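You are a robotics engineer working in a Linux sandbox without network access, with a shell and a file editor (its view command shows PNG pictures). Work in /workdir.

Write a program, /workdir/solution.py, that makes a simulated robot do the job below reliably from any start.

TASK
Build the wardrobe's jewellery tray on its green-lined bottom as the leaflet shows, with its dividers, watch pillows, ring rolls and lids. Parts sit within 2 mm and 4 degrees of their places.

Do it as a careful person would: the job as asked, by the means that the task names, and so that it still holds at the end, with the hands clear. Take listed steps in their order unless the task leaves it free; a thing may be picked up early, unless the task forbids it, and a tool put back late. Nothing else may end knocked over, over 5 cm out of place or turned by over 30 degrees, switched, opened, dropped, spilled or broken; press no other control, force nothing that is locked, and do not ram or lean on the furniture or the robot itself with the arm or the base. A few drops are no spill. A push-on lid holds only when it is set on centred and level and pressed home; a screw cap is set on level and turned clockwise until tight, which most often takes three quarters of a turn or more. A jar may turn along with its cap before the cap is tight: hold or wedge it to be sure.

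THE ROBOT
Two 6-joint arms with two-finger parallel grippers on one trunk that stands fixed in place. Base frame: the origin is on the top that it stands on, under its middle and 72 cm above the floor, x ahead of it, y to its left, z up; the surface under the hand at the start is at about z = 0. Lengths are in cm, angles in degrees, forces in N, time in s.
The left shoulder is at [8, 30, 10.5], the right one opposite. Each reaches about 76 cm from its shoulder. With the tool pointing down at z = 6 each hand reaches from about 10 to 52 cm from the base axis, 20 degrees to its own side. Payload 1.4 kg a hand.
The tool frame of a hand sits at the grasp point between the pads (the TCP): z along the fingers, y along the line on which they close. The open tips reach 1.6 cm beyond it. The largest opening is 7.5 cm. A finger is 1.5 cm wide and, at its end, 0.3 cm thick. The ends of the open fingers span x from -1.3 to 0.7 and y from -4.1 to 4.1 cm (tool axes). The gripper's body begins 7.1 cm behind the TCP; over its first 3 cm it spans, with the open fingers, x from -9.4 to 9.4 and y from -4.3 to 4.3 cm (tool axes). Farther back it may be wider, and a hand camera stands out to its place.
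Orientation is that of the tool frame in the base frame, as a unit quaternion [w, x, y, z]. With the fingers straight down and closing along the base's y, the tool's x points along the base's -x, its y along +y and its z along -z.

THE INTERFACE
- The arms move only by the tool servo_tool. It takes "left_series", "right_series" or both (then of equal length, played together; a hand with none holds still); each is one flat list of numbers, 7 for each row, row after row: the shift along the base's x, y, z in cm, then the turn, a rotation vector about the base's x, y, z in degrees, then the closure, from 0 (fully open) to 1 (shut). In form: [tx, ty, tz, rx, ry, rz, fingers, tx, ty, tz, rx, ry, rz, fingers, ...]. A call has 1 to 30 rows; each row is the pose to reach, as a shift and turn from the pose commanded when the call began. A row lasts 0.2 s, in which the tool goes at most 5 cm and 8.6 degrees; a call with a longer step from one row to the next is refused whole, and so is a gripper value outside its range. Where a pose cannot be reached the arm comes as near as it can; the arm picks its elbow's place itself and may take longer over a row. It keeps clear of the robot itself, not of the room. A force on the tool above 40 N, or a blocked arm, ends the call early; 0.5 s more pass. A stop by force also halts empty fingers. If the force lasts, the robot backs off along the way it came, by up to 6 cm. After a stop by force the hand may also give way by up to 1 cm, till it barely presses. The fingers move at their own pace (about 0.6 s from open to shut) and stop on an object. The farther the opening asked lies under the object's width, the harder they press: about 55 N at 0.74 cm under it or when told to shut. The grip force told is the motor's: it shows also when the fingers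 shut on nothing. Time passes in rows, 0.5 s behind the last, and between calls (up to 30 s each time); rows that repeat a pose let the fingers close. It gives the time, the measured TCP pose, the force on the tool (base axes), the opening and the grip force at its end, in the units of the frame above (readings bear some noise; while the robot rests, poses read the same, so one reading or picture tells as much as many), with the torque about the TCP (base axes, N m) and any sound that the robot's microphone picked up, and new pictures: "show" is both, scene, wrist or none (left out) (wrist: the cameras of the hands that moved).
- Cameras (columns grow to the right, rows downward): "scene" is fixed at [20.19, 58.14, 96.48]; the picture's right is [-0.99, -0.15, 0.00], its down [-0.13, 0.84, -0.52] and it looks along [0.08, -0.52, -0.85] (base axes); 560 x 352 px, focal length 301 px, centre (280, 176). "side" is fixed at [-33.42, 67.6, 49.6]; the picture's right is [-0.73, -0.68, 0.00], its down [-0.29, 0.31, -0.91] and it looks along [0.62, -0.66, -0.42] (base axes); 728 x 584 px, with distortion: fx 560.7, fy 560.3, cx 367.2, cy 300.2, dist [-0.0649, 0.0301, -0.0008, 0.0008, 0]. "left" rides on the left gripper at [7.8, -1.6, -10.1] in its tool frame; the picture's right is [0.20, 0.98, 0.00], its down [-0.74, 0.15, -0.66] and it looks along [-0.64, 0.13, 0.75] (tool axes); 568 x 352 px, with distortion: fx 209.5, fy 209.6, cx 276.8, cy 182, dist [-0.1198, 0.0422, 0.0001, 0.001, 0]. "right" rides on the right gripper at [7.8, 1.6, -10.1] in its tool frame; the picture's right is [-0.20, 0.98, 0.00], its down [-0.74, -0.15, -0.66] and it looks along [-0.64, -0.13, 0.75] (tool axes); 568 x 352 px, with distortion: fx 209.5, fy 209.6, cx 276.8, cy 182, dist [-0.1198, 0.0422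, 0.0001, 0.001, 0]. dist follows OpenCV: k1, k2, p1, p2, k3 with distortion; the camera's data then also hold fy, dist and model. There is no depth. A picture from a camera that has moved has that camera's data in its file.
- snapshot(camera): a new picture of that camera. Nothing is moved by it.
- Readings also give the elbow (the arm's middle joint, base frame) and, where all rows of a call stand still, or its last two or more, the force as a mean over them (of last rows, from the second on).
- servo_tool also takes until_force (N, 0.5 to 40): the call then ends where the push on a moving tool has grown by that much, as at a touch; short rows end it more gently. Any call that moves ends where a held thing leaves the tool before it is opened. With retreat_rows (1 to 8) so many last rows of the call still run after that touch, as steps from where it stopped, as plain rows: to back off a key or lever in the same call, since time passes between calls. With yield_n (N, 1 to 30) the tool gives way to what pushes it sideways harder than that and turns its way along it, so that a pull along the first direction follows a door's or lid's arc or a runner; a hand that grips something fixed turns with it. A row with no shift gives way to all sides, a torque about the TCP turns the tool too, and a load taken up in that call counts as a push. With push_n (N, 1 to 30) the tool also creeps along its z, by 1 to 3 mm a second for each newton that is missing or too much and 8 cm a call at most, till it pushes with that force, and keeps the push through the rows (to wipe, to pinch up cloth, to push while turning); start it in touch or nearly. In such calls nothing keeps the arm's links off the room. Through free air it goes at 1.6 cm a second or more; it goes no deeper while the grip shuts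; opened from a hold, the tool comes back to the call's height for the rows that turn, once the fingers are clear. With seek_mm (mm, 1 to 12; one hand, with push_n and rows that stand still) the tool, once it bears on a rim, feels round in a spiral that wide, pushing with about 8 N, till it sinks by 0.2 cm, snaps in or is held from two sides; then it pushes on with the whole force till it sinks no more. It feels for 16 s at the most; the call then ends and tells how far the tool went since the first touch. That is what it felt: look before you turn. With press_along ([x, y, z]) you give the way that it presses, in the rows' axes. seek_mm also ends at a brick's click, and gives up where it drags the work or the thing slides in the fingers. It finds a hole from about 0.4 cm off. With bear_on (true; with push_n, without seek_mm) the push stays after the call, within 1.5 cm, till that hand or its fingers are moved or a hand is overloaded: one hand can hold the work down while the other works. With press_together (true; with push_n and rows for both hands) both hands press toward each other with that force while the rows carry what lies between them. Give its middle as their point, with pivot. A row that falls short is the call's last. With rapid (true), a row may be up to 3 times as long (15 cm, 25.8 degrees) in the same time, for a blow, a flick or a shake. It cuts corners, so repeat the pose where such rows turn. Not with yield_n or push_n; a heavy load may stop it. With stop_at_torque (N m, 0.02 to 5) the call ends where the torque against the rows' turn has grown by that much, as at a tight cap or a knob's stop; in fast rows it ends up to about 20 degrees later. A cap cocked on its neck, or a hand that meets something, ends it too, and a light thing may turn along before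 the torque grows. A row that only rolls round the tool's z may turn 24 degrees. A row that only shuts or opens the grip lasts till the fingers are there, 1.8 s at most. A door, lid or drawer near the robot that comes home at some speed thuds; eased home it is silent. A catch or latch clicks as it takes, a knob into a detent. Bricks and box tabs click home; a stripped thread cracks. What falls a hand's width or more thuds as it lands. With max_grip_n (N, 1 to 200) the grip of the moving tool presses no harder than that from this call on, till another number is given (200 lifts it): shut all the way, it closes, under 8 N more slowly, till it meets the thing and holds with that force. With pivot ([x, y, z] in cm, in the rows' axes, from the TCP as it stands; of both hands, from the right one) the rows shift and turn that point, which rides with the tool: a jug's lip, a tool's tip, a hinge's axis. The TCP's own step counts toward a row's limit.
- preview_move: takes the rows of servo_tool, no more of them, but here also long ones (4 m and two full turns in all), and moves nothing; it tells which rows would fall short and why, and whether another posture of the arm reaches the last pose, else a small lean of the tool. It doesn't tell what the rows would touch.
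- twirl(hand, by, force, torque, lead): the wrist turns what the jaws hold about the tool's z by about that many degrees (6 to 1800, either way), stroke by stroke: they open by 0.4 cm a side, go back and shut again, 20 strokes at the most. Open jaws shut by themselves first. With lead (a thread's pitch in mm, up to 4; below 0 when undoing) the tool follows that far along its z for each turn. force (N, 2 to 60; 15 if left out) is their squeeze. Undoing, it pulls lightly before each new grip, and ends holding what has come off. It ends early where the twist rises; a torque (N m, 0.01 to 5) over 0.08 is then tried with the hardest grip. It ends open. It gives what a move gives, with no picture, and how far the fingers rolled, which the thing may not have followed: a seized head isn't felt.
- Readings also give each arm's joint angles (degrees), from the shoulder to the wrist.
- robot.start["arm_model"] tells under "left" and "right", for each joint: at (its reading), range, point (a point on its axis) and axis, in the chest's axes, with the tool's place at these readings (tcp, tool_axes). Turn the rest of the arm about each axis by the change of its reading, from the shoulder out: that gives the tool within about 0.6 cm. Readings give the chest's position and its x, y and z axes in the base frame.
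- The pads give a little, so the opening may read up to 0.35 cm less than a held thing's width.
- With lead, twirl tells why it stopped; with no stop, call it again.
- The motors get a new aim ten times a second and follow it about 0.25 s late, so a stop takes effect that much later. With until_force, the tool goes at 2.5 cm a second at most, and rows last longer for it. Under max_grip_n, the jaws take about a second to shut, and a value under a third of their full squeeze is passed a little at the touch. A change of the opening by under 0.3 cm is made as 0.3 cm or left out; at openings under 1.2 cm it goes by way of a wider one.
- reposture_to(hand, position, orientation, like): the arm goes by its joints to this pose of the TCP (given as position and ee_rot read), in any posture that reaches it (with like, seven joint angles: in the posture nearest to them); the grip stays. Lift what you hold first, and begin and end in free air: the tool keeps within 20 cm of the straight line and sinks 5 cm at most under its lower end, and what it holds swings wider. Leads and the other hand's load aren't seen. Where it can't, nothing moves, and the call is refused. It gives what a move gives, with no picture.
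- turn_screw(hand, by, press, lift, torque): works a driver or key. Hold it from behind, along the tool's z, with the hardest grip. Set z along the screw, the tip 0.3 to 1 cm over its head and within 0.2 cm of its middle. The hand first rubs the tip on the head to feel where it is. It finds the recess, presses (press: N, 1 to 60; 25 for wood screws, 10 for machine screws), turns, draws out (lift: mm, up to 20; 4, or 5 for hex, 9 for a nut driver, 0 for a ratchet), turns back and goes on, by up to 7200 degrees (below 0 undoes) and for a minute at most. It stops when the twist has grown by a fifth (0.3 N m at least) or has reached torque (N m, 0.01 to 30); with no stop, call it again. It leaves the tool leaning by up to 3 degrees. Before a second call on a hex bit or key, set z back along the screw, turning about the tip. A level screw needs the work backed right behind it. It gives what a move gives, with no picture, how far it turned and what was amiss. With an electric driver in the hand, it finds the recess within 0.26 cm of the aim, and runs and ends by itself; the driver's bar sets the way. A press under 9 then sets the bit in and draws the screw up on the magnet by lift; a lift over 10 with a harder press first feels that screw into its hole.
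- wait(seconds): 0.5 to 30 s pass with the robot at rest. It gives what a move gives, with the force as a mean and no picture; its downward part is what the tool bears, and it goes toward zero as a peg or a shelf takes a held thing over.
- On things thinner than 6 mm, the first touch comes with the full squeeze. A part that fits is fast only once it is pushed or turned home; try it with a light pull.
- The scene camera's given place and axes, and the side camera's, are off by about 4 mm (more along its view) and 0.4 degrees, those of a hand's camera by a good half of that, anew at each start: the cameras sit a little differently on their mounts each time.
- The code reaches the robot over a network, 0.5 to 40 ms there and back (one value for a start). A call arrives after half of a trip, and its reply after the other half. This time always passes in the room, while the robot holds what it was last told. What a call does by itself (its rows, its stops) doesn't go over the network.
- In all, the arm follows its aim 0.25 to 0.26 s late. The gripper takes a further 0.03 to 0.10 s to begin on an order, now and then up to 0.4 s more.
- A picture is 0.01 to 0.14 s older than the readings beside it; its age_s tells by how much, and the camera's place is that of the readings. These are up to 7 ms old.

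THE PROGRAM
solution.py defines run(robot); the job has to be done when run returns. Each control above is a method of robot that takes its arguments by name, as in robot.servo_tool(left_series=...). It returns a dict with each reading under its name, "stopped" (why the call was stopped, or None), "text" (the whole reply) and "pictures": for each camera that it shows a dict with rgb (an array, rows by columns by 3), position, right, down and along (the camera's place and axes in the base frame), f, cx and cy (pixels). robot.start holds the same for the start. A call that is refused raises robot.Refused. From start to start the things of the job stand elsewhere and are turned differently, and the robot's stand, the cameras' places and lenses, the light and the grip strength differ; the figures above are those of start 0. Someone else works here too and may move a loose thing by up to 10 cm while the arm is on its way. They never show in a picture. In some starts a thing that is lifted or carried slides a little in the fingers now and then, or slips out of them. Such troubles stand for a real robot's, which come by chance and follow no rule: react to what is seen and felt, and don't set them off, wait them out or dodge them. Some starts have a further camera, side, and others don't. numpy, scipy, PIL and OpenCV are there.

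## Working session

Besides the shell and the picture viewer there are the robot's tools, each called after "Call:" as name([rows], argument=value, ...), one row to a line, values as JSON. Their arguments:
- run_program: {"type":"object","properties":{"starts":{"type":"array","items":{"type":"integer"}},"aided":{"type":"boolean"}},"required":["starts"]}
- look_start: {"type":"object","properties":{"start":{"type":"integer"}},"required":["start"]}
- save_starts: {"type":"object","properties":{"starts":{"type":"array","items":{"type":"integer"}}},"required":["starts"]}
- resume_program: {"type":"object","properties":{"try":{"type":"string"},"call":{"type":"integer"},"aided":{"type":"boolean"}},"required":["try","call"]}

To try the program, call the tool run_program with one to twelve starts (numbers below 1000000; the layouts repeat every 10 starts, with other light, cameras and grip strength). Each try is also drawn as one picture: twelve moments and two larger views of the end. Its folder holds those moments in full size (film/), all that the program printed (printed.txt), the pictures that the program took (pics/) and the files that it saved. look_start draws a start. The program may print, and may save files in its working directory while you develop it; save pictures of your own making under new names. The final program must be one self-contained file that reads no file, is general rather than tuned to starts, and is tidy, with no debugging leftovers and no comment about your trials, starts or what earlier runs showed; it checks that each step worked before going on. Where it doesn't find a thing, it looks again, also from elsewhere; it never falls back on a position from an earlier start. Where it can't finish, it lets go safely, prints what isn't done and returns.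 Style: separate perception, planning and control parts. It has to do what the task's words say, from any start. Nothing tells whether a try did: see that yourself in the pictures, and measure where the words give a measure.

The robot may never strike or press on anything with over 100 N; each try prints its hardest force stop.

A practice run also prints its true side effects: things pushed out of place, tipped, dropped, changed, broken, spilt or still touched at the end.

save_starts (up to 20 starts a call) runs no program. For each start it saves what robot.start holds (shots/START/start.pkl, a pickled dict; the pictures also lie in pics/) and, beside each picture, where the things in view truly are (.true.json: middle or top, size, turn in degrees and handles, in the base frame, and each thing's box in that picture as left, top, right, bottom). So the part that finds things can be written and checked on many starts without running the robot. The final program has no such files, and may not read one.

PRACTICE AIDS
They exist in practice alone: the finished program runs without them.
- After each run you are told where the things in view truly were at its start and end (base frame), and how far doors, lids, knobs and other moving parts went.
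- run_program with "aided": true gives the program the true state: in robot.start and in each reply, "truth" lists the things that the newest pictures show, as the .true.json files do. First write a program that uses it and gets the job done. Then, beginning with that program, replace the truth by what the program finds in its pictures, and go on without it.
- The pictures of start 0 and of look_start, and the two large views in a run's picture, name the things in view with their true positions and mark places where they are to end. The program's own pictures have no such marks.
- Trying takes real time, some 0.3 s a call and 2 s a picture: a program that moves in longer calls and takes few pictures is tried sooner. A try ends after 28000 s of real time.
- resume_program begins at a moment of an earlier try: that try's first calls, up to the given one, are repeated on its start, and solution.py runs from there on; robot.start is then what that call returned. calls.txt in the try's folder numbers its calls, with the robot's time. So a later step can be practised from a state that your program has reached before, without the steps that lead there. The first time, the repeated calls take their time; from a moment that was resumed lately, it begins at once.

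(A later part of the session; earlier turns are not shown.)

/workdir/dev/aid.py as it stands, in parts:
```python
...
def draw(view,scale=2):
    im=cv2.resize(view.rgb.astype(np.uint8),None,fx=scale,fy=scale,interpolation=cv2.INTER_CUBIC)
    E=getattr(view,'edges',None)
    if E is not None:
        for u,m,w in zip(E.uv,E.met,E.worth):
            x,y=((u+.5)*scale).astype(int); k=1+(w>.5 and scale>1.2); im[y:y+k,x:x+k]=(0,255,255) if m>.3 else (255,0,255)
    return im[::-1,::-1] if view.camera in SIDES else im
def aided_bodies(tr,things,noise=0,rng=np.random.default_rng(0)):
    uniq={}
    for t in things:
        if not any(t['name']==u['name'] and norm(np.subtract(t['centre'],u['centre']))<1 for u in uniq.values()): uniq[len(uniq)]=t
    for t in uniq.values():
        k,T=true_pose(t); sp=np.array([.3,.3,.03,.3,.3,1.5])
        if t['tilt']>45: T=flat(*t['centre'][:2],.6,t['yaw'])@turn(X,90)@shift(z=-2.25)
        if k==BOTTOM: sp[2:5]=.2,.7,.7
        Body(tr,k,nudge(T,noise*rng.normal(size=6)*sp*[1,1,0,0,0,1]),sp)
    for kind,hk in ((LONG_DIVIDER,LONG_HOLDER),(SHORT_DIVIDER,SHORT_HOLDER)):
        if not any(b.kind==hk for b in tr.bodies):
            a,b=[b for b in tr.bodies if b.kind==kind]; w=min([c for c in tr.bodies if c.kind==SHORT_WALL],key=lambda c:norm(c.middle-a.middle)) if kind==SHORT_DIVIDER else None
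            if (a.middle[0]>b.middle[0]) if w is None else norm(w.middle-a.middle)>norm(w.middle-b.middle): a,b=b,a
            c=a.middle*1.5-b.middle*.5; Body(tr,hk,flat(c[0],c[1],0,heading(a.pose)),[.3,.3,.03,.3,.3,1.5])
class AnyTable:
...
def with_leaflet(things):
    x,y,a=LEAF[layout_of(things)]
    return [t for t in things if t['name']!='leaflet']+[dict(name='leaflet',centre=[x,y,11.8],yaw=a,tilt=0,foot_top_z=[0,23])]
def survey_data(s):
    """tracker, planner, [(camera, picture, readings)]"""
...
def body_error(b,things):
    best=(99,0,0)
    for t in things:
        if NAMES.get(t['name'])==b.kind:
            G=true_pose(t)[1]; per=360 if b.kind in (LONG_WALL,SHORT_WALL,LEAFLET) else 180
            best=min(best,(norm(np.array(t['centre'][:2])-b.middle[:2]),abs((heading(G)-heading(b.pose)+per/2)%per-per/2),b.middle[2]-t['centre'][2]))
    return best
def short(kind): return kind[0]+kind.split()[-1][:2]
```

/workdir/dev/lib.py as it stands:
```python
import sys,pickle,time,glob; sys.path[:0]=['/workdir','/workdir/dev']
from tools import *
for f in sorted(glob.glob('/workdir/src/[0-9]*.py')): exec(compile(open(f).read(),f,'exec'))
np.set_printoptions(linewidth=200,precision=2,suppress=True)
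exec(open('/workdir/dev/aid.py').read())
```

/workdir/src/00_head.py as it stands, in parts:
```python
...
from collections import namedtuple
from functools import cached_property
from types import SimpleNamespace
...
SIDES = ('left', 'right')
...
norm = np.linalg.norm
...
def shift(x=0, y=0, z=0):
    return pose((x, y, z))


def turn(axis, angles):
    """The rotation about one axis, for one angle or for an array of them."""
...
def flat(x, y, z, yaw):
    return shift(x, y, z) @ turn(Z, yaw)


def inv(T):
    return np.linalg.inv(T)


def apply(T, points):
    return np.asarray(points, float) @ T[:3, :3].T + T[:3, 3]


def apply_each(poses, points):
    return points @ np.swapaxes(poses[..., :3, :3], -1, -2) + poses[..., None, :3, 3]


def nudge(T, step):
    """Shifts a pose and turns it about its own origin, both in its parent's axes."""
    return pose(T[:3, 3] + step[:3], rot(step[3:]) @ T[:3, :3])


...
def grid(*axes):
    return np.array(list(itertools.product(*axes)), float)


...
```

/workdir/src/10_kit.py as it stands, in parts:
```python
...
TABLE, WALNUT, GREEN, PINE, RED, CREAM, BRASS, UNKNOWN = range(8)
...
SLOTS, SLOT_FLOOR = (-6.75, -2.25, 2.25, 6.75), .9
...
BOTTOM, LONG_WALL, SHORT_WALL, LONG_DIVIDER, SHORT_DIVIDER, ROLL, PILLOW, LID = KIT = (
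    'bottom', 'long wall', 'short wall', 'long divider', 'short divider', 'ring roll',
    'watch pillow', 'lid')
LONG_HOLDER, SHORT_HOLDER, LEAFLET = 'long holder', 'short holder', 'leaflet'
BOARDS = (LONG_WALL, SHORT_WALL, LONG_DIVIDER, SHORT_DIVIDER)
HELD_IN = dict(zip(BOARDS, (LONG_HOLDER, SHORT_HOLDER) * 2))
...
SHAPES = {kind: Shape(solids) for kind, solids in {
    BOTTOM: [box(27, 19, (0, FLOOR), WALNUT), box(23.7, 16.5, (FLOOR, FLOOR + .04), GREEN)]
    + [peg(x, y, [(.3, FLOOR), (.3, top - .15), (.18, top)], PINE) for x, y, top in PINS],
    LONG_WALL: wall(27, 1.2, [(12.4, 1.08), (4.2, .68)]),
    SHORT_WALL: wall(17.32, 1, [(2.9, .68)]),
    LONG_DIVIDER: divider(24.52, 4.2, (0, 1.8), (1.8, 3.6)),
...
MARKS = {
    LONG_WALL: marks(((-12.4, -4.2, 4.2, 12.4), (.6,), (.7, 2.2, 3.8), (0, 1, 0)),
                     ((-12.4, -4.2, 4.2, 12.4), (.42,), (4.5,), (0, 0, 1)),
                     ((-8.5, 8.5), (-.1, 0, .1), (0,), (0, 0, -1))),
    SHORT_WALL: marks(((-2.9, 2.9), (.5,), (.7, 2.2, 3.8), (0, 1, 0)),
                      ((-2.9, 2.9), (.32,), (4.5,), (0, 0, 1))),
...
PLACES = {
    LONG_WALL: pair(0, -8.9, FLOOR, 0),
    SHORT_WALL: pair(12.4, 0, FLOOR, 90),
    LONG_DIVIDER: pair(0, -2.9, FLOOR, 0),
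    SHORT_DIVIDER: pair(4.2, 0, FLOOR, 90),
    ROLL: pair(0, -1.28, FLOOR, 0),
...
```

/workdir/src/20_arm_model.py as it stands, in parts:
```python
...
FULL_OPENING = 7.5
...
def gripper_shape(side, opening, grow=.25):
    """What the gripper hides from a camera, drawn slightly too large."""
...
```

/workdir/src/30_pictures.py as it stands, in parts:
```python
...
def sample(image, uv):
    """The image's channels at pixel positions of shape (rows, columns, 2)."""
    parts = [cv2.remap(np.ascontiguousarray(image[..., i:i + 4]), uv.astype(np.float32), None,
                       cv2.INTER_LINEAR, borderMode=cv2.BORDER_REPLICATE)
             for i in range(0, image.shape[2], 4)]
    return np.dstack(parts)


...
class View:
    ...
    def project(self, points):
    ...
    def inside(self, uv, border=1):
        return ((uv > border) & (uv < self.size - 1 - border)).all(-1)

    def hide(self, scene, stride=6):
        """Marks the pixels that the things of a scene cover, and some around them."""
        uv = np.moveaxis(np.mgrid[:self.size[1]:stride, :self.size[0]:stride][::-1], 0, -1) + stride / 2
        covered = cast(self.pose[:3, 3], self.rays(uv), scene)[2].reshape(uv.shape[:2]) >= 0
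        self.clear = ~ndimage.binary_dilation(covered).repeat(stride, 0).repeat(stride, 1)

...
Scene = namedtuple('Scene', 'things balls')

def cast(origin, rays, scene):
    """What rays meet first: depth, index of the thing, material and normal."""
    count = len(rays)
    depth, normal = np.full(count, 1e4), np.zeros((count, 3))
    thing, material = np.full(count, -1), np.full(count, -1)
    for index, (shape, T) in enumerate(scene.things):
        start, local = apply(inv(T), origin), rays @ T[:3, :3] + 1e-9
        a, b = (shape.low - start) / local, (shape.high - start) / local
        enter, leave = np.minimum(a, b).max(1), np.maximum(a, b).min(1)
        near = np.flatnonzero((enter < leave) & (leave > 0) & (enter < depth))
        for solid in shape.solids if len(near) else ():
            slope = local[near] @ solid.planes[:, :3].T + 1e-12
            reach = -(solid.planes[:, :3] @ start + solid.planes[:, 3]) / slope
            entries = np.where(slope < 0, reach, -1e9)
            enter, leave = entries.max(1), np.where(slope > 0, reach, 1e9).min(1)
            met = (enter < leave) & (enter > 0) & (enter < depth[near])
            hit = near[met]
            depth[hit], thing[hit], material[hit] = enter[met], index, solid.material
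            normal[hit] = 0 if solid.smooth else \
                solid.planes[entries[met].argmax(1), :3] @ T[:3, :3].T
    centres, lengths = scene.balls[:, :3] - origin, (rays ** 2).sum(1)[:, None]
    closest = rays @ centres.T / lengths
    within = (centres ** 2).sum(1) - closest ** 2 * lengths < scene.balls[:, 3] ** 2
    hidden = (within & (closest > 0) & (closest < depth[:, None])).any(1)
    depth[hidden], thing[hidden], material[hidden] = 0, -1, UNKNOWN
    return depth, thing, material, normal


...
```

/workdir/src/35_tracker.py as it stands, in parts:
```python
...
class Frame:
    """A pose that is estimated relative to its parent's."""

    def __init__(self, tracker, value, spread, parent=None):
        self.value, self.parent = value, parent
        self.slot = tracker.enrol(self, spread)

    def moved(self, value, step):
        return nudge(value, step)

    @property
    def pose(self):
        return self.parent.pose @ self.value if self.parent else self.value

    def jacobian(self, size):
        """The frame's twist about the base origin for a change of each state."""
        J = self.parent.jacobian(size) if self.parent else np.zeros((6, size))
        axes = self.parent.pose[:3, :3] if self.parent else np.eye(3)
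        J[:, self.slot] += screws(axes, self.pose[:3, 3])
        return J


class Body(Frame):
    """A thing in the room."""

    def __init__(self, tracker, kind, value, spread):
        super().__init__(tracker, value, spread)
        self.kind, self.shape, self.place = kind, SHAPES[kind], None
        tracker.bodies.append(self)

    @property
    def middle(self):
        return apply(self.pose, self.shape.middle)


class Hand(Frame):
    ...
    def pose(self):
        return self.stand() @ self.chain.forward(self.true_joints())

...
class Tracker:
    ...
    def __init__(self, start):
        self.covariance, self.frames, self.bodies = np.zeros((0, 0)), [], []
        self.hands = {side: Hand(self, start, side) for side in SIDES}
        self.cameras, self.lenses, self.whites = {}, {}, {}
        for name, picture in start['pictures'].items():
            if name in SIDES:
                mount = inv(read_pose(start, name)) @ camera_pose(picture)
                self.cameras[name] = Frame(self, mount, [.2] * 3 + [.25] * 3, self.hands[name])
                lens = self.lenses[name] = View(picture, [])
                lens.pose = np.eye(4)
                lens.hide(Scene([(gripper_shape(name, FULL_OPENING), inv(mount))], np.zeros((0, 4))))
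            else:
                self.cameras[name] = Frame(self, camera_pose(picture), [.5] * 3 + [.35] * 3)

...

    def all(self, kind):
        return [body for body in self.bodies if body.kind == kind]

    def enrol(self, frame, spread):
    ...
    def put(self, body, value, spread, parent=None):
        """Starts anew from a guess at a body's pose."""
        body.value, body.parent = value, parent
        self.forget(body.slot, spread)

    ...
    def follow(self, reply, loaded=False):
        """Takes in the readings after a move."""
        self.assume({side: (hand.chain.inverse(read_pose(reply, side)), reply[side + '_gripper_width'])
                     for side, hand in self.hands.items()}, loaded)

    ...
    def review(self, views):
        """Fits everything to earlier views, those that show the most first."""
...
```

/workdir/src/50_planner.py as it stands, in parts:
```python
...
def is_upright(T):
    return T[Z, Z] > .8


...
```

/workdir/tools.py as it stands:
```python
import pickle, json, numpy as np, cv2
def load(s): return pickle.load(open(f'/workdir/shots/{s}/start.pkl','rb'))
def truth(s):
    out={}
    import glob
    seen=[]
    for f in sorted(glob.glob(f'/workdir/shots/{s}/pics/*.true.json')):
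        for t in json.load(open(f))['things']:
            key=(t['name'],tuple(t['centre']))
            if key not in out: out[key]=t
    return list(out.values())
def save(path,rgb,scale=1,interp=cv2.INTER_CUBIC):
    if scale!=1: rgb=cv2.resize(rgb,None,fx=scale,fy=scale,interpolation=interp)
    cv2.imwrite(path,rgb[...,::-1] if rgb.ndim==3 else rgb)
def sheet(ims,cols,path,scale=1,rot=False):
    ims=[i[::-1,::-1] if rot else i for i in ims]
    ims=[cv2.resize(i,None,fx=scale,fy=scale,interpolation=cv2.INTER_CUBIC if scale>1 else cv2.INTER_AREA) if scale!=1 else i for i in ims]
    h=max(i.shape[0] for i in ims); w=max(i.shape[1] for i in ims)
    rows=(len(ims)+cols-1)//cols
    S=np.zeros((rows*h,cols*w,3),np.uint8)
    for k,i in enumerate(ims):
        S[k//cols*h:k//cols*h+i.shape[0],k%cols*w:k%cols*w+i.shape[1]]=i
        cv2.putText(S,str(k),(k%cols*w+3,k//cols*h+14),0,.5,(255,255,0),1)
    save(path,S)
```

View /workdir/tmp/a.png

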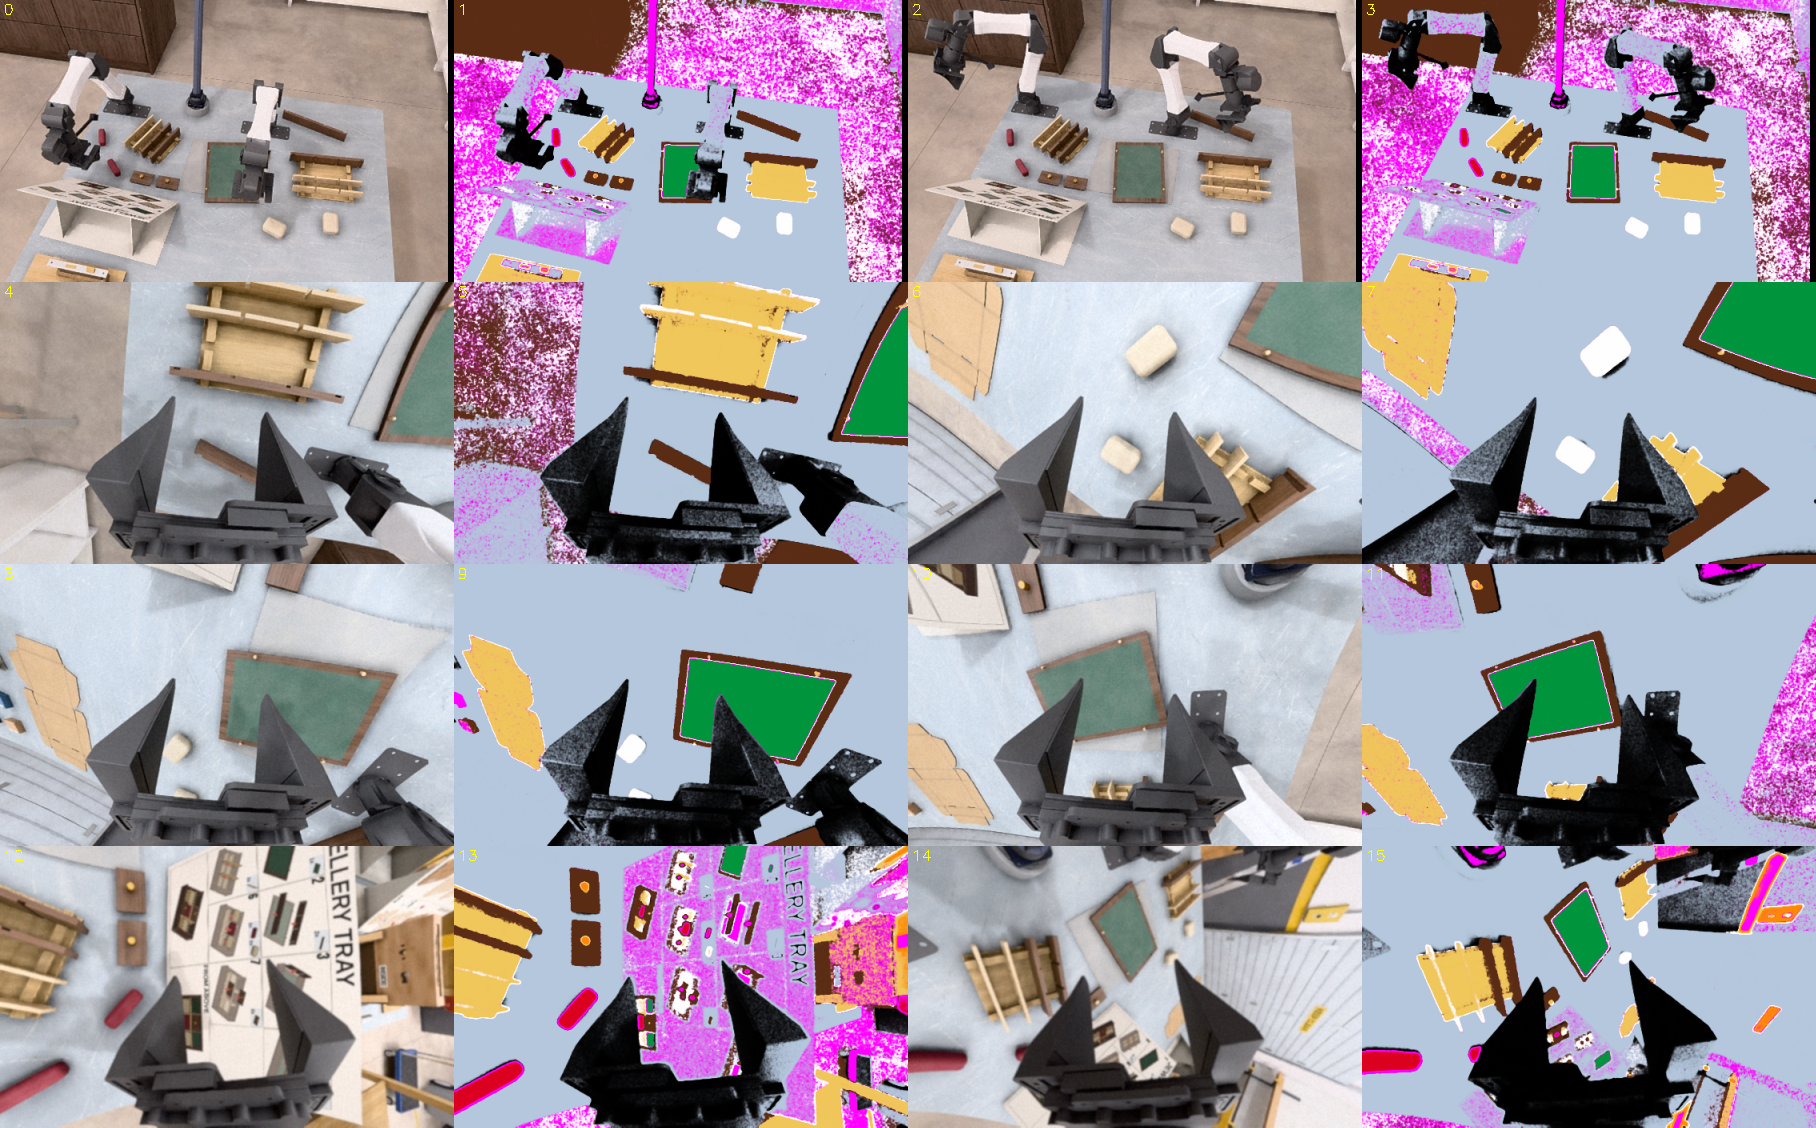

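```bash
cd /workdir && cp -r src tmp/src_ctx3 && cat > src/40_finder.py <<'EOF'


# ======================================================================================
# Perception: finding things anywhere on the table
# ======================================================================================

CELL = .5
CELLS = np.dstack(np.mgrid[-20:90:CELL, -95:95:CELL])

# What each material may be taken for, as pine is for cream where the light falls on it.
LOOKS = np.eye(UNKNOWN + 1, dtype=np.float32)
LOOKS[[BRASS, CREAM], PINE] = LOOKS[PINE, BRASS] = 1

# The leaflet's dark pictures and the blank paper between them: x, z, width and materials.
PRINT, PAPER = [WALNUT, GREEN, RED, PINE, BRASS], [TABLE, CREAM]
LEAFLET_PRINT = ((-15.5, 17, 5, [GREEN]), (-10.3, 3.6, 7, PRINT), (10, 3.2, 9, PRINT),
                 (0, 3.2, 7, PAPER), (18, 3.2, 4, PAPER), (-18.3, 3.2, 3, PAPER),
                 (15.3, 10, 8, PAPER))


def cell_values(chart, points):
    index = np.rint((points[..., :2] - CELLS[0, 0]) / CELL).astype(int)
    return chart[tuple(np.moveaxis(np.clip(index, 0, np.array(chart.shape) - 1), -1, 0))]


def blend(views, images, z):
    """Sums an image of each view over the cells at a height; close, steep views count most."""
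    points, total = np.dstack([CELLS, np.full(CELLS.shape[:2], z)]), 0
    for view, image in zip(views, images):
        rays = view.pose[:3, 3] - points
        weight = view.shows(points) * view.focal[0] * rays[..., Z] / (rays ** 2).sum(2)
        total = total + np.maximum(weight, 0)[..., None] * sample(image, view.project(points)[0])
    return total


def find_table(views):
    """The cells within the table's outline, and those where its cool, bare top shows."""
    images = [np.dstack([view.materials[..., TABLE] * (view.warmth < .06),
                         1 - view.materials[..., UNKNOWN]]) for view in views]
    cool, seen = cv2.split(blend(views, images, 0))
    bare = ndimage.binary_opening(cool > .6 * seen + .1, iterations=3)
    bare = ndimage.binary_propagation(bare & (np.abs(CELLS - (25, 0)) < (30, 45)).all(2), mask=bare)
    corners = cv2.boxPoints(cv2.minAreaRect(np.argwhere(bare)[:, ::-1].astype(np.int32)))
    outline = cv2.fillConvexPoly(np.zeros(bare.shape, np.uint8), corners.astype(np.int32), 1)
    return outline > 0, bare


def find_leaflet(views):
    """The pose in which the leaflet's print best matches the views, or None."""
    poses = None
    for x, z, width, materials in LEAFLET_PRINT:
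        images = [np.dstack([view.materials[..., materials].sum(2),
                             view.materials[..., :UNKNOWN].sum(2)]) for view in views]
        hits, seen = cv2.split(blend(views, images, z))
        odds = (hits + .03 * len(materials)) / (seen + .4)
        patch = grid(x + width * np.linspace(-.45, .45, 6), z * .837 - 11.75 + np.arange(-1, 2), [z])
        if poses is None:
            anchors = CELLS[::2, ::2][odds[::2, ::2] > .3]
            turns = turn(Z, np.arange(0, 360, 4)) @ pose(-patch.mean(0) * (1, 1, 0))
            poses = np.array([shift(*anchor) @ turns for anchor in anchors]).reshape(-1, 4, 4)
            score = np.ones(len(poses))
        score *= cell_values(odds, apply_each(poses, patch)).mean(1) ** .3
        poses, score = poses[score > .3], score[score > .3]
    return poses[score.argmax()] if len(poses) else None


@cache
def probes(kind):
    """Rows of point, normal times area, and material, spread over a thing's faces."""
    shape, rows = SHAPES[kind], []
    for axis, sign in itertools.product(range(3), (-1, 1)):
        spacing = np.sqrt(shape.size.max()) / 3
        ticks = [np.linspace(low + .12, high - .12, 2 + int((high - low) / spacing))
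                 for low, high in zip(shape.low, shape.high)]
        ticks[axis] = [shape.middle[axis] + sign * shape.size[axis]]
        starts, normal = grid(*ticks), sign * np.eye(3)[axis]
        eye = shape.middle + 3e3 * normal
        depth, thing, material, _ = cast(eye, starts - eye, alone(shape, np.eye(4)))
        area = shape.size.prod() / shape.size[axis] / len(starts)
        rows.append(np.c_[eye + depth[:, None] * (starts - eye),
                          np.tile(area * normal, (len(starts), 1)), material][thing == 0])
    return np.random.default_rng(0).permutation(np.vstack(rows))


class Witness:
    """What one view shows that the known things do not account for."""
    STRIDE = 2

    def __init__(self, view, table, bodies):
        self.view, self.eye, uv = view, view.pose[:3, 3], view.pixels(self.STRIDE)
        self.width, self.rays = uv.shape[1], view.rays(uv)
        odds = sample(view.materials, uv).reshape(len(self.rays), -1)
        self.seen = odds @ LOOKS
        self.seen[:, TABLE] += 1 - odds.sum(1)
        self.depth = self.eye[Z] / np.maximum(-self.rays[:, Z], .01)
        on_table = cell_values(table, self.eye + self.depth[:, None] * self.rays)
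        self.expected = np.where(on_table, TABLE, UNKNOWN)
        self.depth[~view.clear[tuple(uv.reshape(-1, 2).astype(int).T[::-1])]] = 0
        self.owner = np.full(len(self.rays), None)
        self.include(bodies)

    def include(self, bodies):
        """Takes further things as known, and reckons what each material would then add to each
        pixel: the gain, and the gain if that material were truly seen there."""
        for body in bodies:
            depth, _, material, _ = cast(self.eye, self.rays, alone(body.shape, body.pose))
            front = (material >= 0) & (depth < self.depth)
            self.depth[front], self.expected[front] = depth[front], material[front]
            self.owner[front] = body
        self.explained = np.take_along_axis(self.seen, self.expected[:, None], 1)
        open_to = (self.expected[:, None] != np.arange(UNKNOWN + 1)) \
            & (self.expected[:, None] != UNKNOWN)
        gain = np.minimum(1.3 * self.seen - .3 - .7 * self.explained, 1 - self.explained)
        self.gains = np.stack([gain * open_to, open_to], -1).astype(np.float32)

    def gain(self, points, materials):
        """The gains at points, less where the view is coarse and none where they are hidden."""
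        uv, depth = self.view.project(points)
        u, v = np.moveaxis((np.clip(uv, 0, self.view.size - 2) / self.STRIDE + .25).astype(int), -1, 0)
        pixel = v * self.width + u
        shows = self.view.inside(uv, 2) & (depth > 2) & (depth < self.depth[pixel] + .5)
        sharpness = np.minimum(1, self.view.focal[0] / np.maximum(depth, 2) / 6)
        return self.gains[pixel, materials] * (shows * sharpness)[..., None]

    def agreement(self, body):
        """The area of a known thing that has its colour in the view, and all its area there."""
        own = self.owner == body
        area = (self.depth[own] * self.STRIDE / self.view.focal[0]) ** 2
        return np.array([area @ self.explained[own, 0], area.sum()])


class Search:
    """Seeks the pose in which one more thing of a kind explains the most of some views."""

    def __init__(self, kind, witnesses, rng):
        self.kind, self.shape, self.witnesses, self.rng = kind, SHAPES[kind], witnesses, rng

    def gains(self, poses, count=None):
        """For each pose the area in all views that is gained, and that could be."""
        rows, total = probes(self.kind)[:count].astype(np.float32), np.zeros((len(poses), 2))
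        points = apply_each(poses.astype(np.float32), rows[:, :3])
        middles = apply_each(poses, self.shape.middle[None])[:, 0]
        for witness in self.witnesses:
            uv, depth = witness.view.project(middles)
            near = np.flatnonzero(witness.view.inside(uv, -60) & (depth > 2))
            rays = witness.eye - middles[near]
            rays = (rays[:, None] @ poses[near, :3, :3])[:, 0] / norm(rays, axis=1)[:, None]
            area = np.maximum(rays @ rows[:, 3:6].T, 0)
            total[near] += (area[:, None] @ witness.gain(points[near], rows[:, 6].astype(int)))[:, 0]
        return total

    def scatter(self, rests, table, count=5000):
        """Poses like those given, slid and turned to where the thing's material is unexplained."""
        material = np.bincount(probes(self.kind)[:, 6].astype(int)).argmax()
        cells, poses = CELLS[::2, ::2][table[::2, ::2]], []
        for rest in rests:
            points = np.c_[cells, np.full(len(cells), apply(rest, self.shape.middle)[Z])]
            gain, most = sum(witness.gain(points, material) for witness in self.witnesses).T
            anchors = cells[gain > .4 * most + .1]
            if len(anchors):
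                along = np.zeros((count // len(rests), 4, 4)) + np.eye(4)
                along[:, X, 3] = self.shape.size[X] * self.rng.uniform(-.3, .3, len(along))
                placed = turn(Z, self.rng.uniform(0, 360, len(along))) @ along @ rest
                placed[:, :2, 3] += self.rng.choice(anchors, len(along))
                poses += list(placed)
        return np.array(poses).reshape(-1, 4, 4)

    def climb(self, poses, spread):
        """Improves the best poses by ever smaller random steps, keeping ever fewer of them."""
        poses = poses[np.argsort(-self.gains(poses, 40)[:, 0])[:64]]
        for scale, kept in zip(np.geomspace(1, .08, 10), (48, 32, 16, 12, 8, 6, 4, 3, 2, 1)):
            steps = scale * np.array(spread) * self.rng.normal(size=(len(poses), 9 + 60 // kept, 6))
            steps[:, 0] = 0
            tried = (poses @ pose(self.shape.middle))[:, None].repeat(steps.shape[1], 1)
            turns = Rotation.from_rotvec(steps[..., 3:].reshape(-1, 3), degrees=True).as_matrix()
            tried[..., :3, :3] = turns.reshape(len(poses), -1, 3, 3) @ tried[..., :3, :3]
            tried[..., :3, 3] += steps[..., :3]
            tried = tried @ pose(-self.shape.middle)
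            gain = self.gains(tried.reshape(-1, 4, 4), 90 if kept > 10 else None)[:, 0]
            gain = gain.reshape(len(poses), -1)
            poses = tried[np.arange(len(poses)), gain.argmax(1)][np.argsort(-gain.max(1))[:kept]]
        return Match(*self.gains(poses)[0], poses[0])


class Match(namedtuple('Match', 'gain most pose')):
    """A pose, the area that it explains in all views, and the most that it could."""

    @property
    def convincing(self):
        return self.gain > 4 + .4 * self.most


def rests(kind):
    """The poses in which a thing may rest over the origin."""
    size = SHAPES[kind].size
    on_side = shift(z=size[Y] / 2) @ turn(X, 90) @ shift(z=-size[Z] / 2)
    if kind in (LONG_WALL, SHORT_WALL):
        return [np.eye(4), shift(z=SLOT_FLOOR), on_side]
    if kind in (LONG_DIVIDER, SHORT_DIVIDER, ROLL, PILLOW):
        return [np.eye(4), on_side]
    return [shift(z=.2 * (kind == BOTTOM))]


def mark_evidence(body, T, view, others):
    """How much a view speaks for a board's grooves, notches and holes being where they are in
    pose T: they should look different from the wood beside them."""
    points, normals = apply(T, MARKS[body.kind][:, :3]), MARKS[body.kind][:, 3:] @ T[:3, :3].T
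    inward = -np.sign(MARKS[body.kind][:, :1]) * T[:3, X]
    rays = view.pose[:3, 3] - points
    lines = points[:, None] + np.array([-.2, 0, .2, 1.3, 1.7])[:, None] * inward[:, None]
    uv, depth = view.project(lines)
    scene = Scene([(b.shape, b.pose) for b in others] + view.robot.things, view.robot.balls)
    free = cast(view.pose[:3, 3], -rays, scene)[0] > 1
    facing = np.clip((rays * normals).sum(1) / norm(rays, axis=1) - .2, 0, .5)
    weight = free * view.inside(uv).all(1) * (depth.min(1) > 2) * facing \
        * np.clip(norm(uv[:, 3] - uv[:, 1], axis=1) / 1.3 - 2, 0, 8)
    colours = sample(view.rgb, uv) + 8
    beside = colours[:, 3:].mean(1, keepdims=True)
    contrast = (norm(colours[:, :3] - beside, axis=2) / norm(beside, axis=2)).max(1)
    return weight @ (np.minimum(contrast, .45) - .2)


class Finder:
    """Keeps the tracker's list of things complete and true."""

    # Large things come before the small ones of their colour, and holders before their dividers.
    ORDER = (BOTTOM, ROLL, PILLOW, LONG_WALL, SHORT_WALL, LID, LONG_HOLDER, SHORT_HOLDER,
             LONG_DIVIDER, SHORT_DIVIDER)

    def __init__(self, tracker):
        self.tracker, self.rng = tracker, np.random.default_rng(0)
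        self.table = self.bare_table = None

    def locate(self, body, witnesses):
        """Looks for a lost thing in a holder's slots, and at rest on the table."""
        search, size = Search(body.kind, witnesses, self.rng), body.shape.size[X]
        slots = [holder.pose @ shift(0, y, SLOT_FLOOR) for y in SLOTS
                 for holder in self.tracker.all(HELD_IN.get(body.kind))]
        starts = [(np.array(slots), (.6, .6, 0, 0, 0, 1.5)),
                  (search.scatter(rests(body.kind), self.table),
                   (1 + size / 20, 1 + size / 20, 0, 0, 0, 3 + 100 / size))]
        matches = [search.climb(poses, spread) for poses, spread in starts if len(poses)]
        self.tried = matches
        return max((m for m in matches if m.convincing), key=lambda m: m.gain, default=None)

    def find(self, views, kinds):
        """Looks for the lost things of some kinds."""
        for view in views:
            view.hide(view.robot)
        for leaflet in self.tracker.lost(LEAFLET):
            if (T := find_leaflet(views)) is not None:
                self.tracker.put(leaflet, T, (1, 1, 0, 0, 0, 3))
        witnesses = [Witness(view, self.table, self.tracker.bodies) for view in views]
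        for kind in kinds:
            for body in self.tracker.lost(kind):
                match = self.locate(body, witnesses)
                body.tried = self.tried
                if match is None:
                    break
                uneven = .2 if kind == BOTTOM else .05
                self.tracker.put(body, match.pose, (.4, .4, uneven, 4 * uneven, 4 * uneven,
                                                    1 + 20 / body.shape.size[X]))
                for witness in witnesses:
                    witness.include([body])

    def turn_right(self, body, views):
        """Turns a board's model to the way round that its marks have shown so far. Tells whether
        that is another way than before."""
        about = pose(body.shape.middle)
        ways = [np.eye(4)] + [about @ turn(axis, 180) @ inv(about) for axis in (Z, X, Y)]
        others = [b for b in self.tracker.bodies if b is not body]
        body.evidence += [sum(mark_evidence(body, body.pose @ way, view, others) for view in views)
                          for way in ways]
        best = body.evidence[:2 if body.kind == SHORT_WALL or body.pose[Z, Z] > .8 else 4].argmax()
        body.value, body.evidence = body.value @ ways[best], body.evidence[np.arange(4) ^ best]
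        return best > 0

    def first_look(self, views):
        """Finds the table, and sets the hands' cameras right by what the fixed ones show."""
        for view in views:
            view.hide(view.robot)
        self.table = find_table(views)[0]
        self.find([view for view in views if view.camera not in SIDES], self.ORDER[:6])
        self.first = [(b.kind, b.pose) for b in self.tracker.bodies]
        self.tracker.review(views)
        for body in self.tracker.bodies:
            body.known = False
        for view in views:
            view.hide(view.robot)
        self.table, self.bare_table = find_table(views)

    def take_stock(self, views):
        """Drops the loose things that the views do not show, and looks for all that are lost."""
        if self.table is None:
            self.first_look(views)
        self.find(views, self.ORDER)
        for body in self.tracker.bodies:
            if body.kind in BOARDS and body.parent is None:
                self.turn_right(body, views)
        return self.tracker.review(views)
EOF
python - <<'EOF'
def sub(f,a,b,n=1):
    s=open(f).read(); assert a in s,(f,a); open(f,'w').write(s.replace(a,b) if n==0 else s.replace(a,b,n))
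sub('src/00_head.py','from functools import cached_property','from functools import cache, cached_property')
sub('src/30_pictures.py','''    def hide(self, scene, stride=6):
        """Marks the pixels that the things of a scene cover, and some around them."""
        uv = np.moveaxis(np.mgrid[:self.size[1]:stride, :self.size[0]:stride][::-1], 0, -1) + stride / 2
''','''    def pixels(self, stride):
        """The middles of the squares of a grid over the picture."""
        v, u = np.mgrid[:self.size[1]:stride, :self.size[0]:stride]
        return np.dstack([u, v]) + (stride - 1) / 2

    def hide(self, scene, stride=6):
        """Marks the pixels that the things of a scene cover, and some around them."""
        uv = self.pixels(stride)
''')
sub('src/30_pictures.py','''def cast(origin''','''def alone(shape, T):
    return Scene([(shape, T)], np.zeros((0, 4)))


def cast(origin''')
sub('src/35_tracker.py','''    def __init__(self, tracker, kind, value, spread):
        super().__init__(tracker, value, spread)
        self.kind, self.shape, self.place = kind, SHAPES[kind], None
        tracker.bodies.append(self)
''','''    def __init__(self, tracker, kind):
        super().__init__(tracker, np.eye(4), np.zeros(6))
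        self.kind, self.shape = kind, SHAPES[kind]
        self.known, self.place = False, None
        self.evidence = np.zeros(4)     # for each way round that a board may be
''')
sub('src/35_tracker.py',"self.covariance, self.frames, self.bodies = np.zeros((0, 0)), [], []","self.covariance, self.frames = np.zeros((0, 0)), []\n        self.stock = [Body(self, kind) for kind in SHAPES for _ in range(1 + (kind in PLACES))]")
sub('src/35_tracker.py',"lens.hide(Scene([(gripper_shape(name, FULL_OPENING), inv(mount))], np.zeros((0, 4))))","lens.hide(alone(gripper_shape(name, FULL_OPENING), inv(mount)))")
sub('src/35_tracker.py','''    def all(self, kind):
        return [body for body in self.bodies if body.kind == kind]
''','''    @property
    def bodies(self):
        """The things whose places are known."""
        return [body for body in self.stock if body.known and getattr(body.parent, 'known', True)]

    def all(self, kind):
        return [body for body in self.bodies if body.kind == kind]

    def lost(self, *kinds):
        return [body for body in self.stock if body.kind in kinds and not body.known]
''')
sub('src/35_tracker.py',"        body.value, body.parent = value, parent\n","        body.value, body.parent, body.known, body.evidence = value, parent, True, np.zeros(4)\n")
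sub('dev/aid.py',"Body(tr,k,nudge(T,noise*rng.normal(size=6)*sp*[1,1,0,0,0,1]),sp)","tr.put(tr.lost(k)[0],nudge(T,noise*rng.normal(size=6)*sp*[1,1,0,0,0,1]),sp)")
sub('dev/aid.py',"Body(tr,hk,flat(","tr.put(tr.lost(hk)[0],flat(")
EOF
cat > dev/t15.py <<'EOF'
exec(open('/workdir/dev/lib.py').read())
import os
for s in map(int,sys.argv[1:]):
    tr,pl,shots,things=survey_data(s); views=[]; t0=time.time(); things=with_leaflet(things)
    for c,p,r in shots:
        if c=='side' and s%2==int('ODD' in os.environ): continue
        tr.follow(r); views.append(tr.view(c,p))
    F=Finder(tr); sup=F.take_stock(views)
    def err(b):
        e=body_error(b,things); return '' if e[0]<.45 and e[1]<3 and abs(e[2])<.4 or e[0]==99 else '(%.1f,%d,z%.1f)'%e
    print(s,'%.0fs'%(time.time()-t0),'first',len(F.first),*['%s%s %s%s'%('' if b.known else 'LOST:',short(b.kind),'|'.join('%d/%.1f'%(m.gain,m.gain/(m.most+1e-9)) for m in getattr(b,'tried',[])),err(b) if b.known else '') for b in tr.stock])
    print('   ev',*[(b.evidence[0]-b.evidence[1:2 if is_upright(b.pose) else 4].max()).round(1) for b in tr.bodies if b.kind in BOARDS[:2]])
EOF
(python dev/t15.py 45 48 > tmp/o1 2>&1 &  python dev/t15.py 49 46 > tmp/o2 2>&1; wait; cat tmp/o1 tmp/o2)
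```

```text
45 39s first 8 bbo 1466/0.7 lwa 277/0.7 lwa 205/0.7(0.7,0,z-0.7) swa 116/0.6(0.5,30,z-0.9) swa 56/0.7 ldi 42/0.6|146/1.0(65.5,13,z-0.9) ldi 43/0.6|107/0.9(54.9,8,z-0.9) sdi 26/0.7|97/0.7(0.7,6,z-2.4) sdi 20/0.4|68/0.9(3.0,63,z-2.4) LOST:rro 32/0.3 LOST:rro  wpi 81/0.6 LOST:wpi 78/0.4 lli 61/0.5 LOST:lli 42/0.3 lho 971/0.9(0.5,0,z-0.1) sho 441/1.0(83.4,20,z-0.1) lle (0.7,4,z0.0)
   ev 29.5 8.2 0.7 2.1
48 30s first 8 bbo 599/0.8(1.2,1,z0.4) lwa 159/0.6(1.4,178,z0.7) lwa 158/0.7(1.6,1,z-0.1) swa 44/0.5(5.8,81,z-2.7) swa 23/0.5(0.5,176,z-2.7) ldi 42/0.7|88/0.6(82.3,3,z-2.4) ldi 42/0.7|42/0.4(1.9,4,z-0.0) sdi 7/0.3|52/0.6(35.0,9,z-0.9) LOST:sdi 6/0.3|42/0.4 rro 43/0.5(1.4,2,z-0.3) rro 44/0.5(1.3,1,z-0.3) wpi 74/0.6(0.4,3,z0.6) wpi 56/0.5(1.0,9,z0.6) LOST:lli 13/0.5 LOST:lli 23/0.5 lho 791/0.9(1.4,0,z0.0) sho 127/0.6(2.4,32,z-0.0) lle (24.6,45,z0.0)
   ev 1.1 0.0 -0.0 -0.0
49 39s first 9 bbo 99/0.8(5.3,89,z-0.0) lwa 158/0.4(63.6,83,z0.8) lwa 73/0.8(0.4,0,z-0.9) swa 124/0.5(15.2,68,z-2.7) swa 69/0.8(63.8,85,z-1.0) ldi 14/0.5|101/0.7(60.7,19,z-0.9) ldi 10/0.4|85/0.7(55.4,16,z-0.9) sdi 23/0.6|55/0.7(91.3,89,z-0.9) sdi 22/0.6|37/0.4 rro 64/0.5 rro 58/0.5 wpi 78/0.6(0.3,0,z0.6) wpi 73/0.5 LOST:lli 24/0.1 LOST:lli  lho 550/0.8(0.2,5,z-0.0) sho 512/0.7 lle (57.4,127,z0.0)
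   ev 1.9 4.5 -0.1 1.0
46 29s first 9 bbo 1223/0.7 lwa 142/0.8(0.6,0,z-0.9) lwa 130/0.8(1.0,179,z-0.0) swa 64/0.5 swa 57/0.4(93.4,132,z-2.7) ldi 11/0.3|129/1.0(78.3,34,z-0.9) ldi 9/0.3|105/0.9(74.0,36,z-0.9) sdi 3/0.4|56/0.4(33.1,18,z-2.4) sdi 4/0.4|46/1.0 LOST:rro 32/0.3 LOST:rro  LOST:wpi 53/0.4 LOST:wpi 38/0.8 lli 94/0.4(1.7,0,z0.0) lli 62/0.5(0.5,0,z-0.0) lho 472/0.8(0.5,0,z-0.1) sho 307/0.5(0.5,0,z-0.0) lle 
   ev 5.1 0.3 2.2 0.5
```

```bash
cd /workdir && cat > dev/ed.py <<'EOF'
def sub(f,a,b,n=1):
    f=f if '/' in f else __import__('glob').glob('/workdir/src/%s*'%f)[0]
    s=open(f).read(); assert a in s,(f,a); open(f,'w').write(s.replace(a,b) if n==0 else s.replace(a,b,n))
def span(f,a,z,b):
    """replace from marker a up to (not including) marker z"""
    f=f if '/' in f else __import__('glob').glob('/workdir/src/%s*'%f)[0]
    s=open(f).read(); i=s.index(a); j=s.index(z,i+1) if z else len(s); open(f,'w').write(s[:i]+b+s[j:])
EOF
python - <<'EOF'
exec(open('dev/ed.py').read())
span('40','# The leaflet\'s dark','def cell_values','''# The leaflet's dark pictures, then the blank paper between them: x, z and width of each.
LEAFLET_PRINT = ((-15.5, 17, 5), (-10.3, 3.6, 7), (10, 3.2, 9))
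LEAFLET_BLANK = ((0, 3.2, 7), (18, 3.2, 4), (-18.3, 3.2, 3), (15.3, 10, 8))


''')
span('40','def find_leaflet','class Witness','''def find_leaflet(views, table):
    """The pose in which the leaflet's print best matches the views, or None."""
    images = []
    for view in views:
        seen = 1 - view.materials[..., UNKNOWN]
        dark = view.materials[..., WALNUT:CREAM].sum(2)
        images.append(np.dstack([view.materials[..., GREEN], dark,
                                 (seen - dark) * (view.warmth > .05), seen]))
    poses, score = None, 1
    for colour, (x, z, width) in zip((0, 1, 1, 2, 2, 2, 2), LEAFLET_PRINT + LEAFLET_BLANK):
        total = blend(views, images, z)
        odds = (total[..., colour] + .1) / (total[..., 3] + .5)
        patch = grid(x + width * np.linspace(-.45, .45, 6), z * .837 - 11.75 + np.arange(-1, 2), [z])
        if poses is None:
            anchors = CELLS[::2, ::2][(odds > .3)[::2, ::2]]
            turns = turn(Z, np.arange(0, 360, 4)) @ pose(-patch.mean(0) * (1, 1, 0))
            poses = np.array([shift(*anchor) @ turns for anchor in anchors]).reshape(-1, 4, 4)
            score = 1. * cell_values(table, poses[:, :3, 3])
        score *= cell_values(odds, apply_each(poses, patch)).mean(1) ** .3
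        poses, score = poses[score > .3], score[score > .3]
    return poses[score.argmax()] if len(poses) else None


@cache
def probes(kind, count=200):
    """Rows of point, normal times area, and material, spread evenly over a thing's faces."""
    shape, rows = SHAPES[kind], []
    faces = shape.size.prod() / shape.size
    for axis, sign in itertools.product(range(3), (-1, 1)):
        number = int(count / 2 * (.85 * faces[axis] / faces.sum() + .05))
        shares = np.full((number, 3), .5)
        shares[:, np.arange(3) != axis] = \\
            np.c_[np.arange(number) / number + .5 / number, np.arange(number) * .618034 + .3] % 1
        normal = sign * np.eye(3)[axis]
        eye = shape.middle + 3e3 * normal
        rays = shape.low + shares * shape.size - eye
        depth, thing, material, _ = cast(eye, rays, alone(shape, np.eye(4)))
        rows.append(np.c_[eye + depth[:, None] * rays,
                          np.tile(faces[axis] / number * normal, (number, 1)), material][thing == 0])
    return np.random.default_rng(0).permutation(np.vstack(rows))


''')
sub('40','find_leaflet(views))','find_leaflet(views, self.table))')
sub('40','Witness(view, self.table, self','Witness(view, self.table & self.within(72), self')
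sub('40','rests(body.kind), self.table)','rests(body.kind), self.table & self.within(62))')
sub('40','    def locate(','''    def within(self, reach):
        return cdist(CELLS.reshape(-1, 2), [hand.chain.base[:2] for hand in self.tracker.hands.values()]
                     ).min(1).reshape(CELLS.shape[:2]) < reach

    def locate(''')
sub('dev/t15.py',"    print('   ev'","""    if 'PIC' in os.environ: sheet([draw(v,1) for v in views if v.camera!='side'],3,'/workdir/tmp/a.png')
    print('   first',*['%s%.1f'%(short(k),body_error(SimpleNamespace(kind=k,pose=T,middle=apply(T,SHAPES[k].middle)),things)[0]) for k,T in F.first],end='')
    print('   ev'""")
EOF
(PIC=1 python dev/t15.py 45 48 > tmp/o1 2>&1 &  python dev/t15.py 49 46 > tmp/o2 2>&1; wait; cat tmp/o1 tmp/o2)
```

```text
45 36s first 8 bbo 1625/0.8(0.6,0,z0.1) lwa 321/0.8(0.7,0,z0.6) lwa 243/0.9 swa 118/0.7(1.9,161,z-1.0) swa 48/0.8(0.6,0,z-0.1) ldi 55/0.7|67/0.4(1.3,2,z-0.0) ldi 34/0.7|70/0.4(93.6,86,z-2.4) sdi 25/0.7|22/0.7(1.3,0,z-0.0) LOST:sdi 6/0.4|17/0.5 rro 47/0.5(0.7,0,z0.1) LOST:rro 38/0.4 wpi 94/0.6(0.5,1,z-0.0) wpi 87/0.4(0.6,0,z-0.1) lli 72/0.6(0.6,0,z0.0) LOST:lli 51/0.4 lho 997/0.9(0.6,0,z0.1) sho 336/0.7(0.6,0,z-0.0) lle (0.7,4,z0.0)
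   first bbo0.4 lwa1.9 lwa0.5 swa2.2 swa2.2 wpi0.8 wpi1.1 lle2.6   ev 26.2 10.0 0.5 3.7
48 24s first 8 bbo 1368/0.9(1.1,0,z0.1) lwa 203/0.9(1.1,0,z-0.1) lwa 216/0.8(0.9,0,z-0.1) swa 111/0.8(1.2,0,z-0.1) LOST:swa 97/0.3 ldi 45/0.9|44/0.9(2.1,3,z-0.0) ldi 37/0.8|24/0.4(1.0,0,z-0.0) sdi 16/0.7|22/0.4(1.7,0,z-0.1) sdi 16/0.8|22/0.4(1.1,0,z0.0) rro 64/0.5(1.2,0,z-0.0) rro 60/0.5(1.3,0,z-0.0) wpi 87/0.7(0.9,0,z-0.0) wpi 76/0.7(1.1,12,z0.0) lli 130/0.8(1.1,0,z0.1) lli 115/0.8(1.1,0,z0.0) lho 908/1.0(0.9,0,z0.0) sho 375/0.7(1.2,0,z-0.0) lle (2.3,5,z0.0)
   first bbo1.4 lwa2.3 lwa0.8 swa2.3 wpi74.3 wpi81.4 lli1.2 lli1.3   ev 8.0 13.5 4.7
49 33s first 11 bbo 1360/0.8(0.5,0,z-0.4) lwa 199/0.6(63.0,86,z-0.0) lwa 196/0.9(0.7,0,z-0.9) swa 158/0.7(15.1,111,z-2.7) swa 77/0.9(63.3,84,z-1.0) LOST:ldi 14/0.5|30/0.3 LOST:ldi  sdi 18/0.7|29/0.5(79.4,40,z-2.4) sdi 19/0.7|23/0.3 rro 71/0.5(0.1,7,z-0.3) rro 70/0.5 wpi 120/0.7(0.6,0,z-0.0) wpi 111/0.6(0.5,1,z-0.0) LOST:lli 33/0.2 LOST:lli 20/0.3 lho 735/0.9(0.6,5,z-0.1) sho 560/0.7 lle 
   first bbo0.5 lwa62.8 lwa1.4 swa15.4 swa65.4 rro0.3 rro0.7 wpi0.6 wpi0.7 lli60.0 lle2.1   ev 3.8 10.7 -0.1 1.0
46 26s first 12 bbo 1466/0.9 lwa 155/0.8(1.4,0,z-0.9) lwa 152/0.9(0.4,179,z-0.0) swa 82/0.8 LOST:swa 56/0.4 ldi 24/0.8|58/0.3 ldi 21/0.7|58/0.3 LOST:sdi 7/0.8|46/0.4 LOST:sdi  rro 61/0.6 rro 56/0.6 wpi 60/0.5(1.0,1,z0.6) LOST:wpi 56/0.4 lli 167/0.8 lli 104/0.8 lho 472/0.8(0.5,0,z-0.0) sho 372/0.8 lle 
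   first bbo0.4 lwa2.7 lwa0.5 swa88.8 swa90.2 rro0.2 rro0.4 wpi0.4 wpi0.1 lli0.4 lli0.1 lle0.1   ev 3.4 1.1 3.6
```

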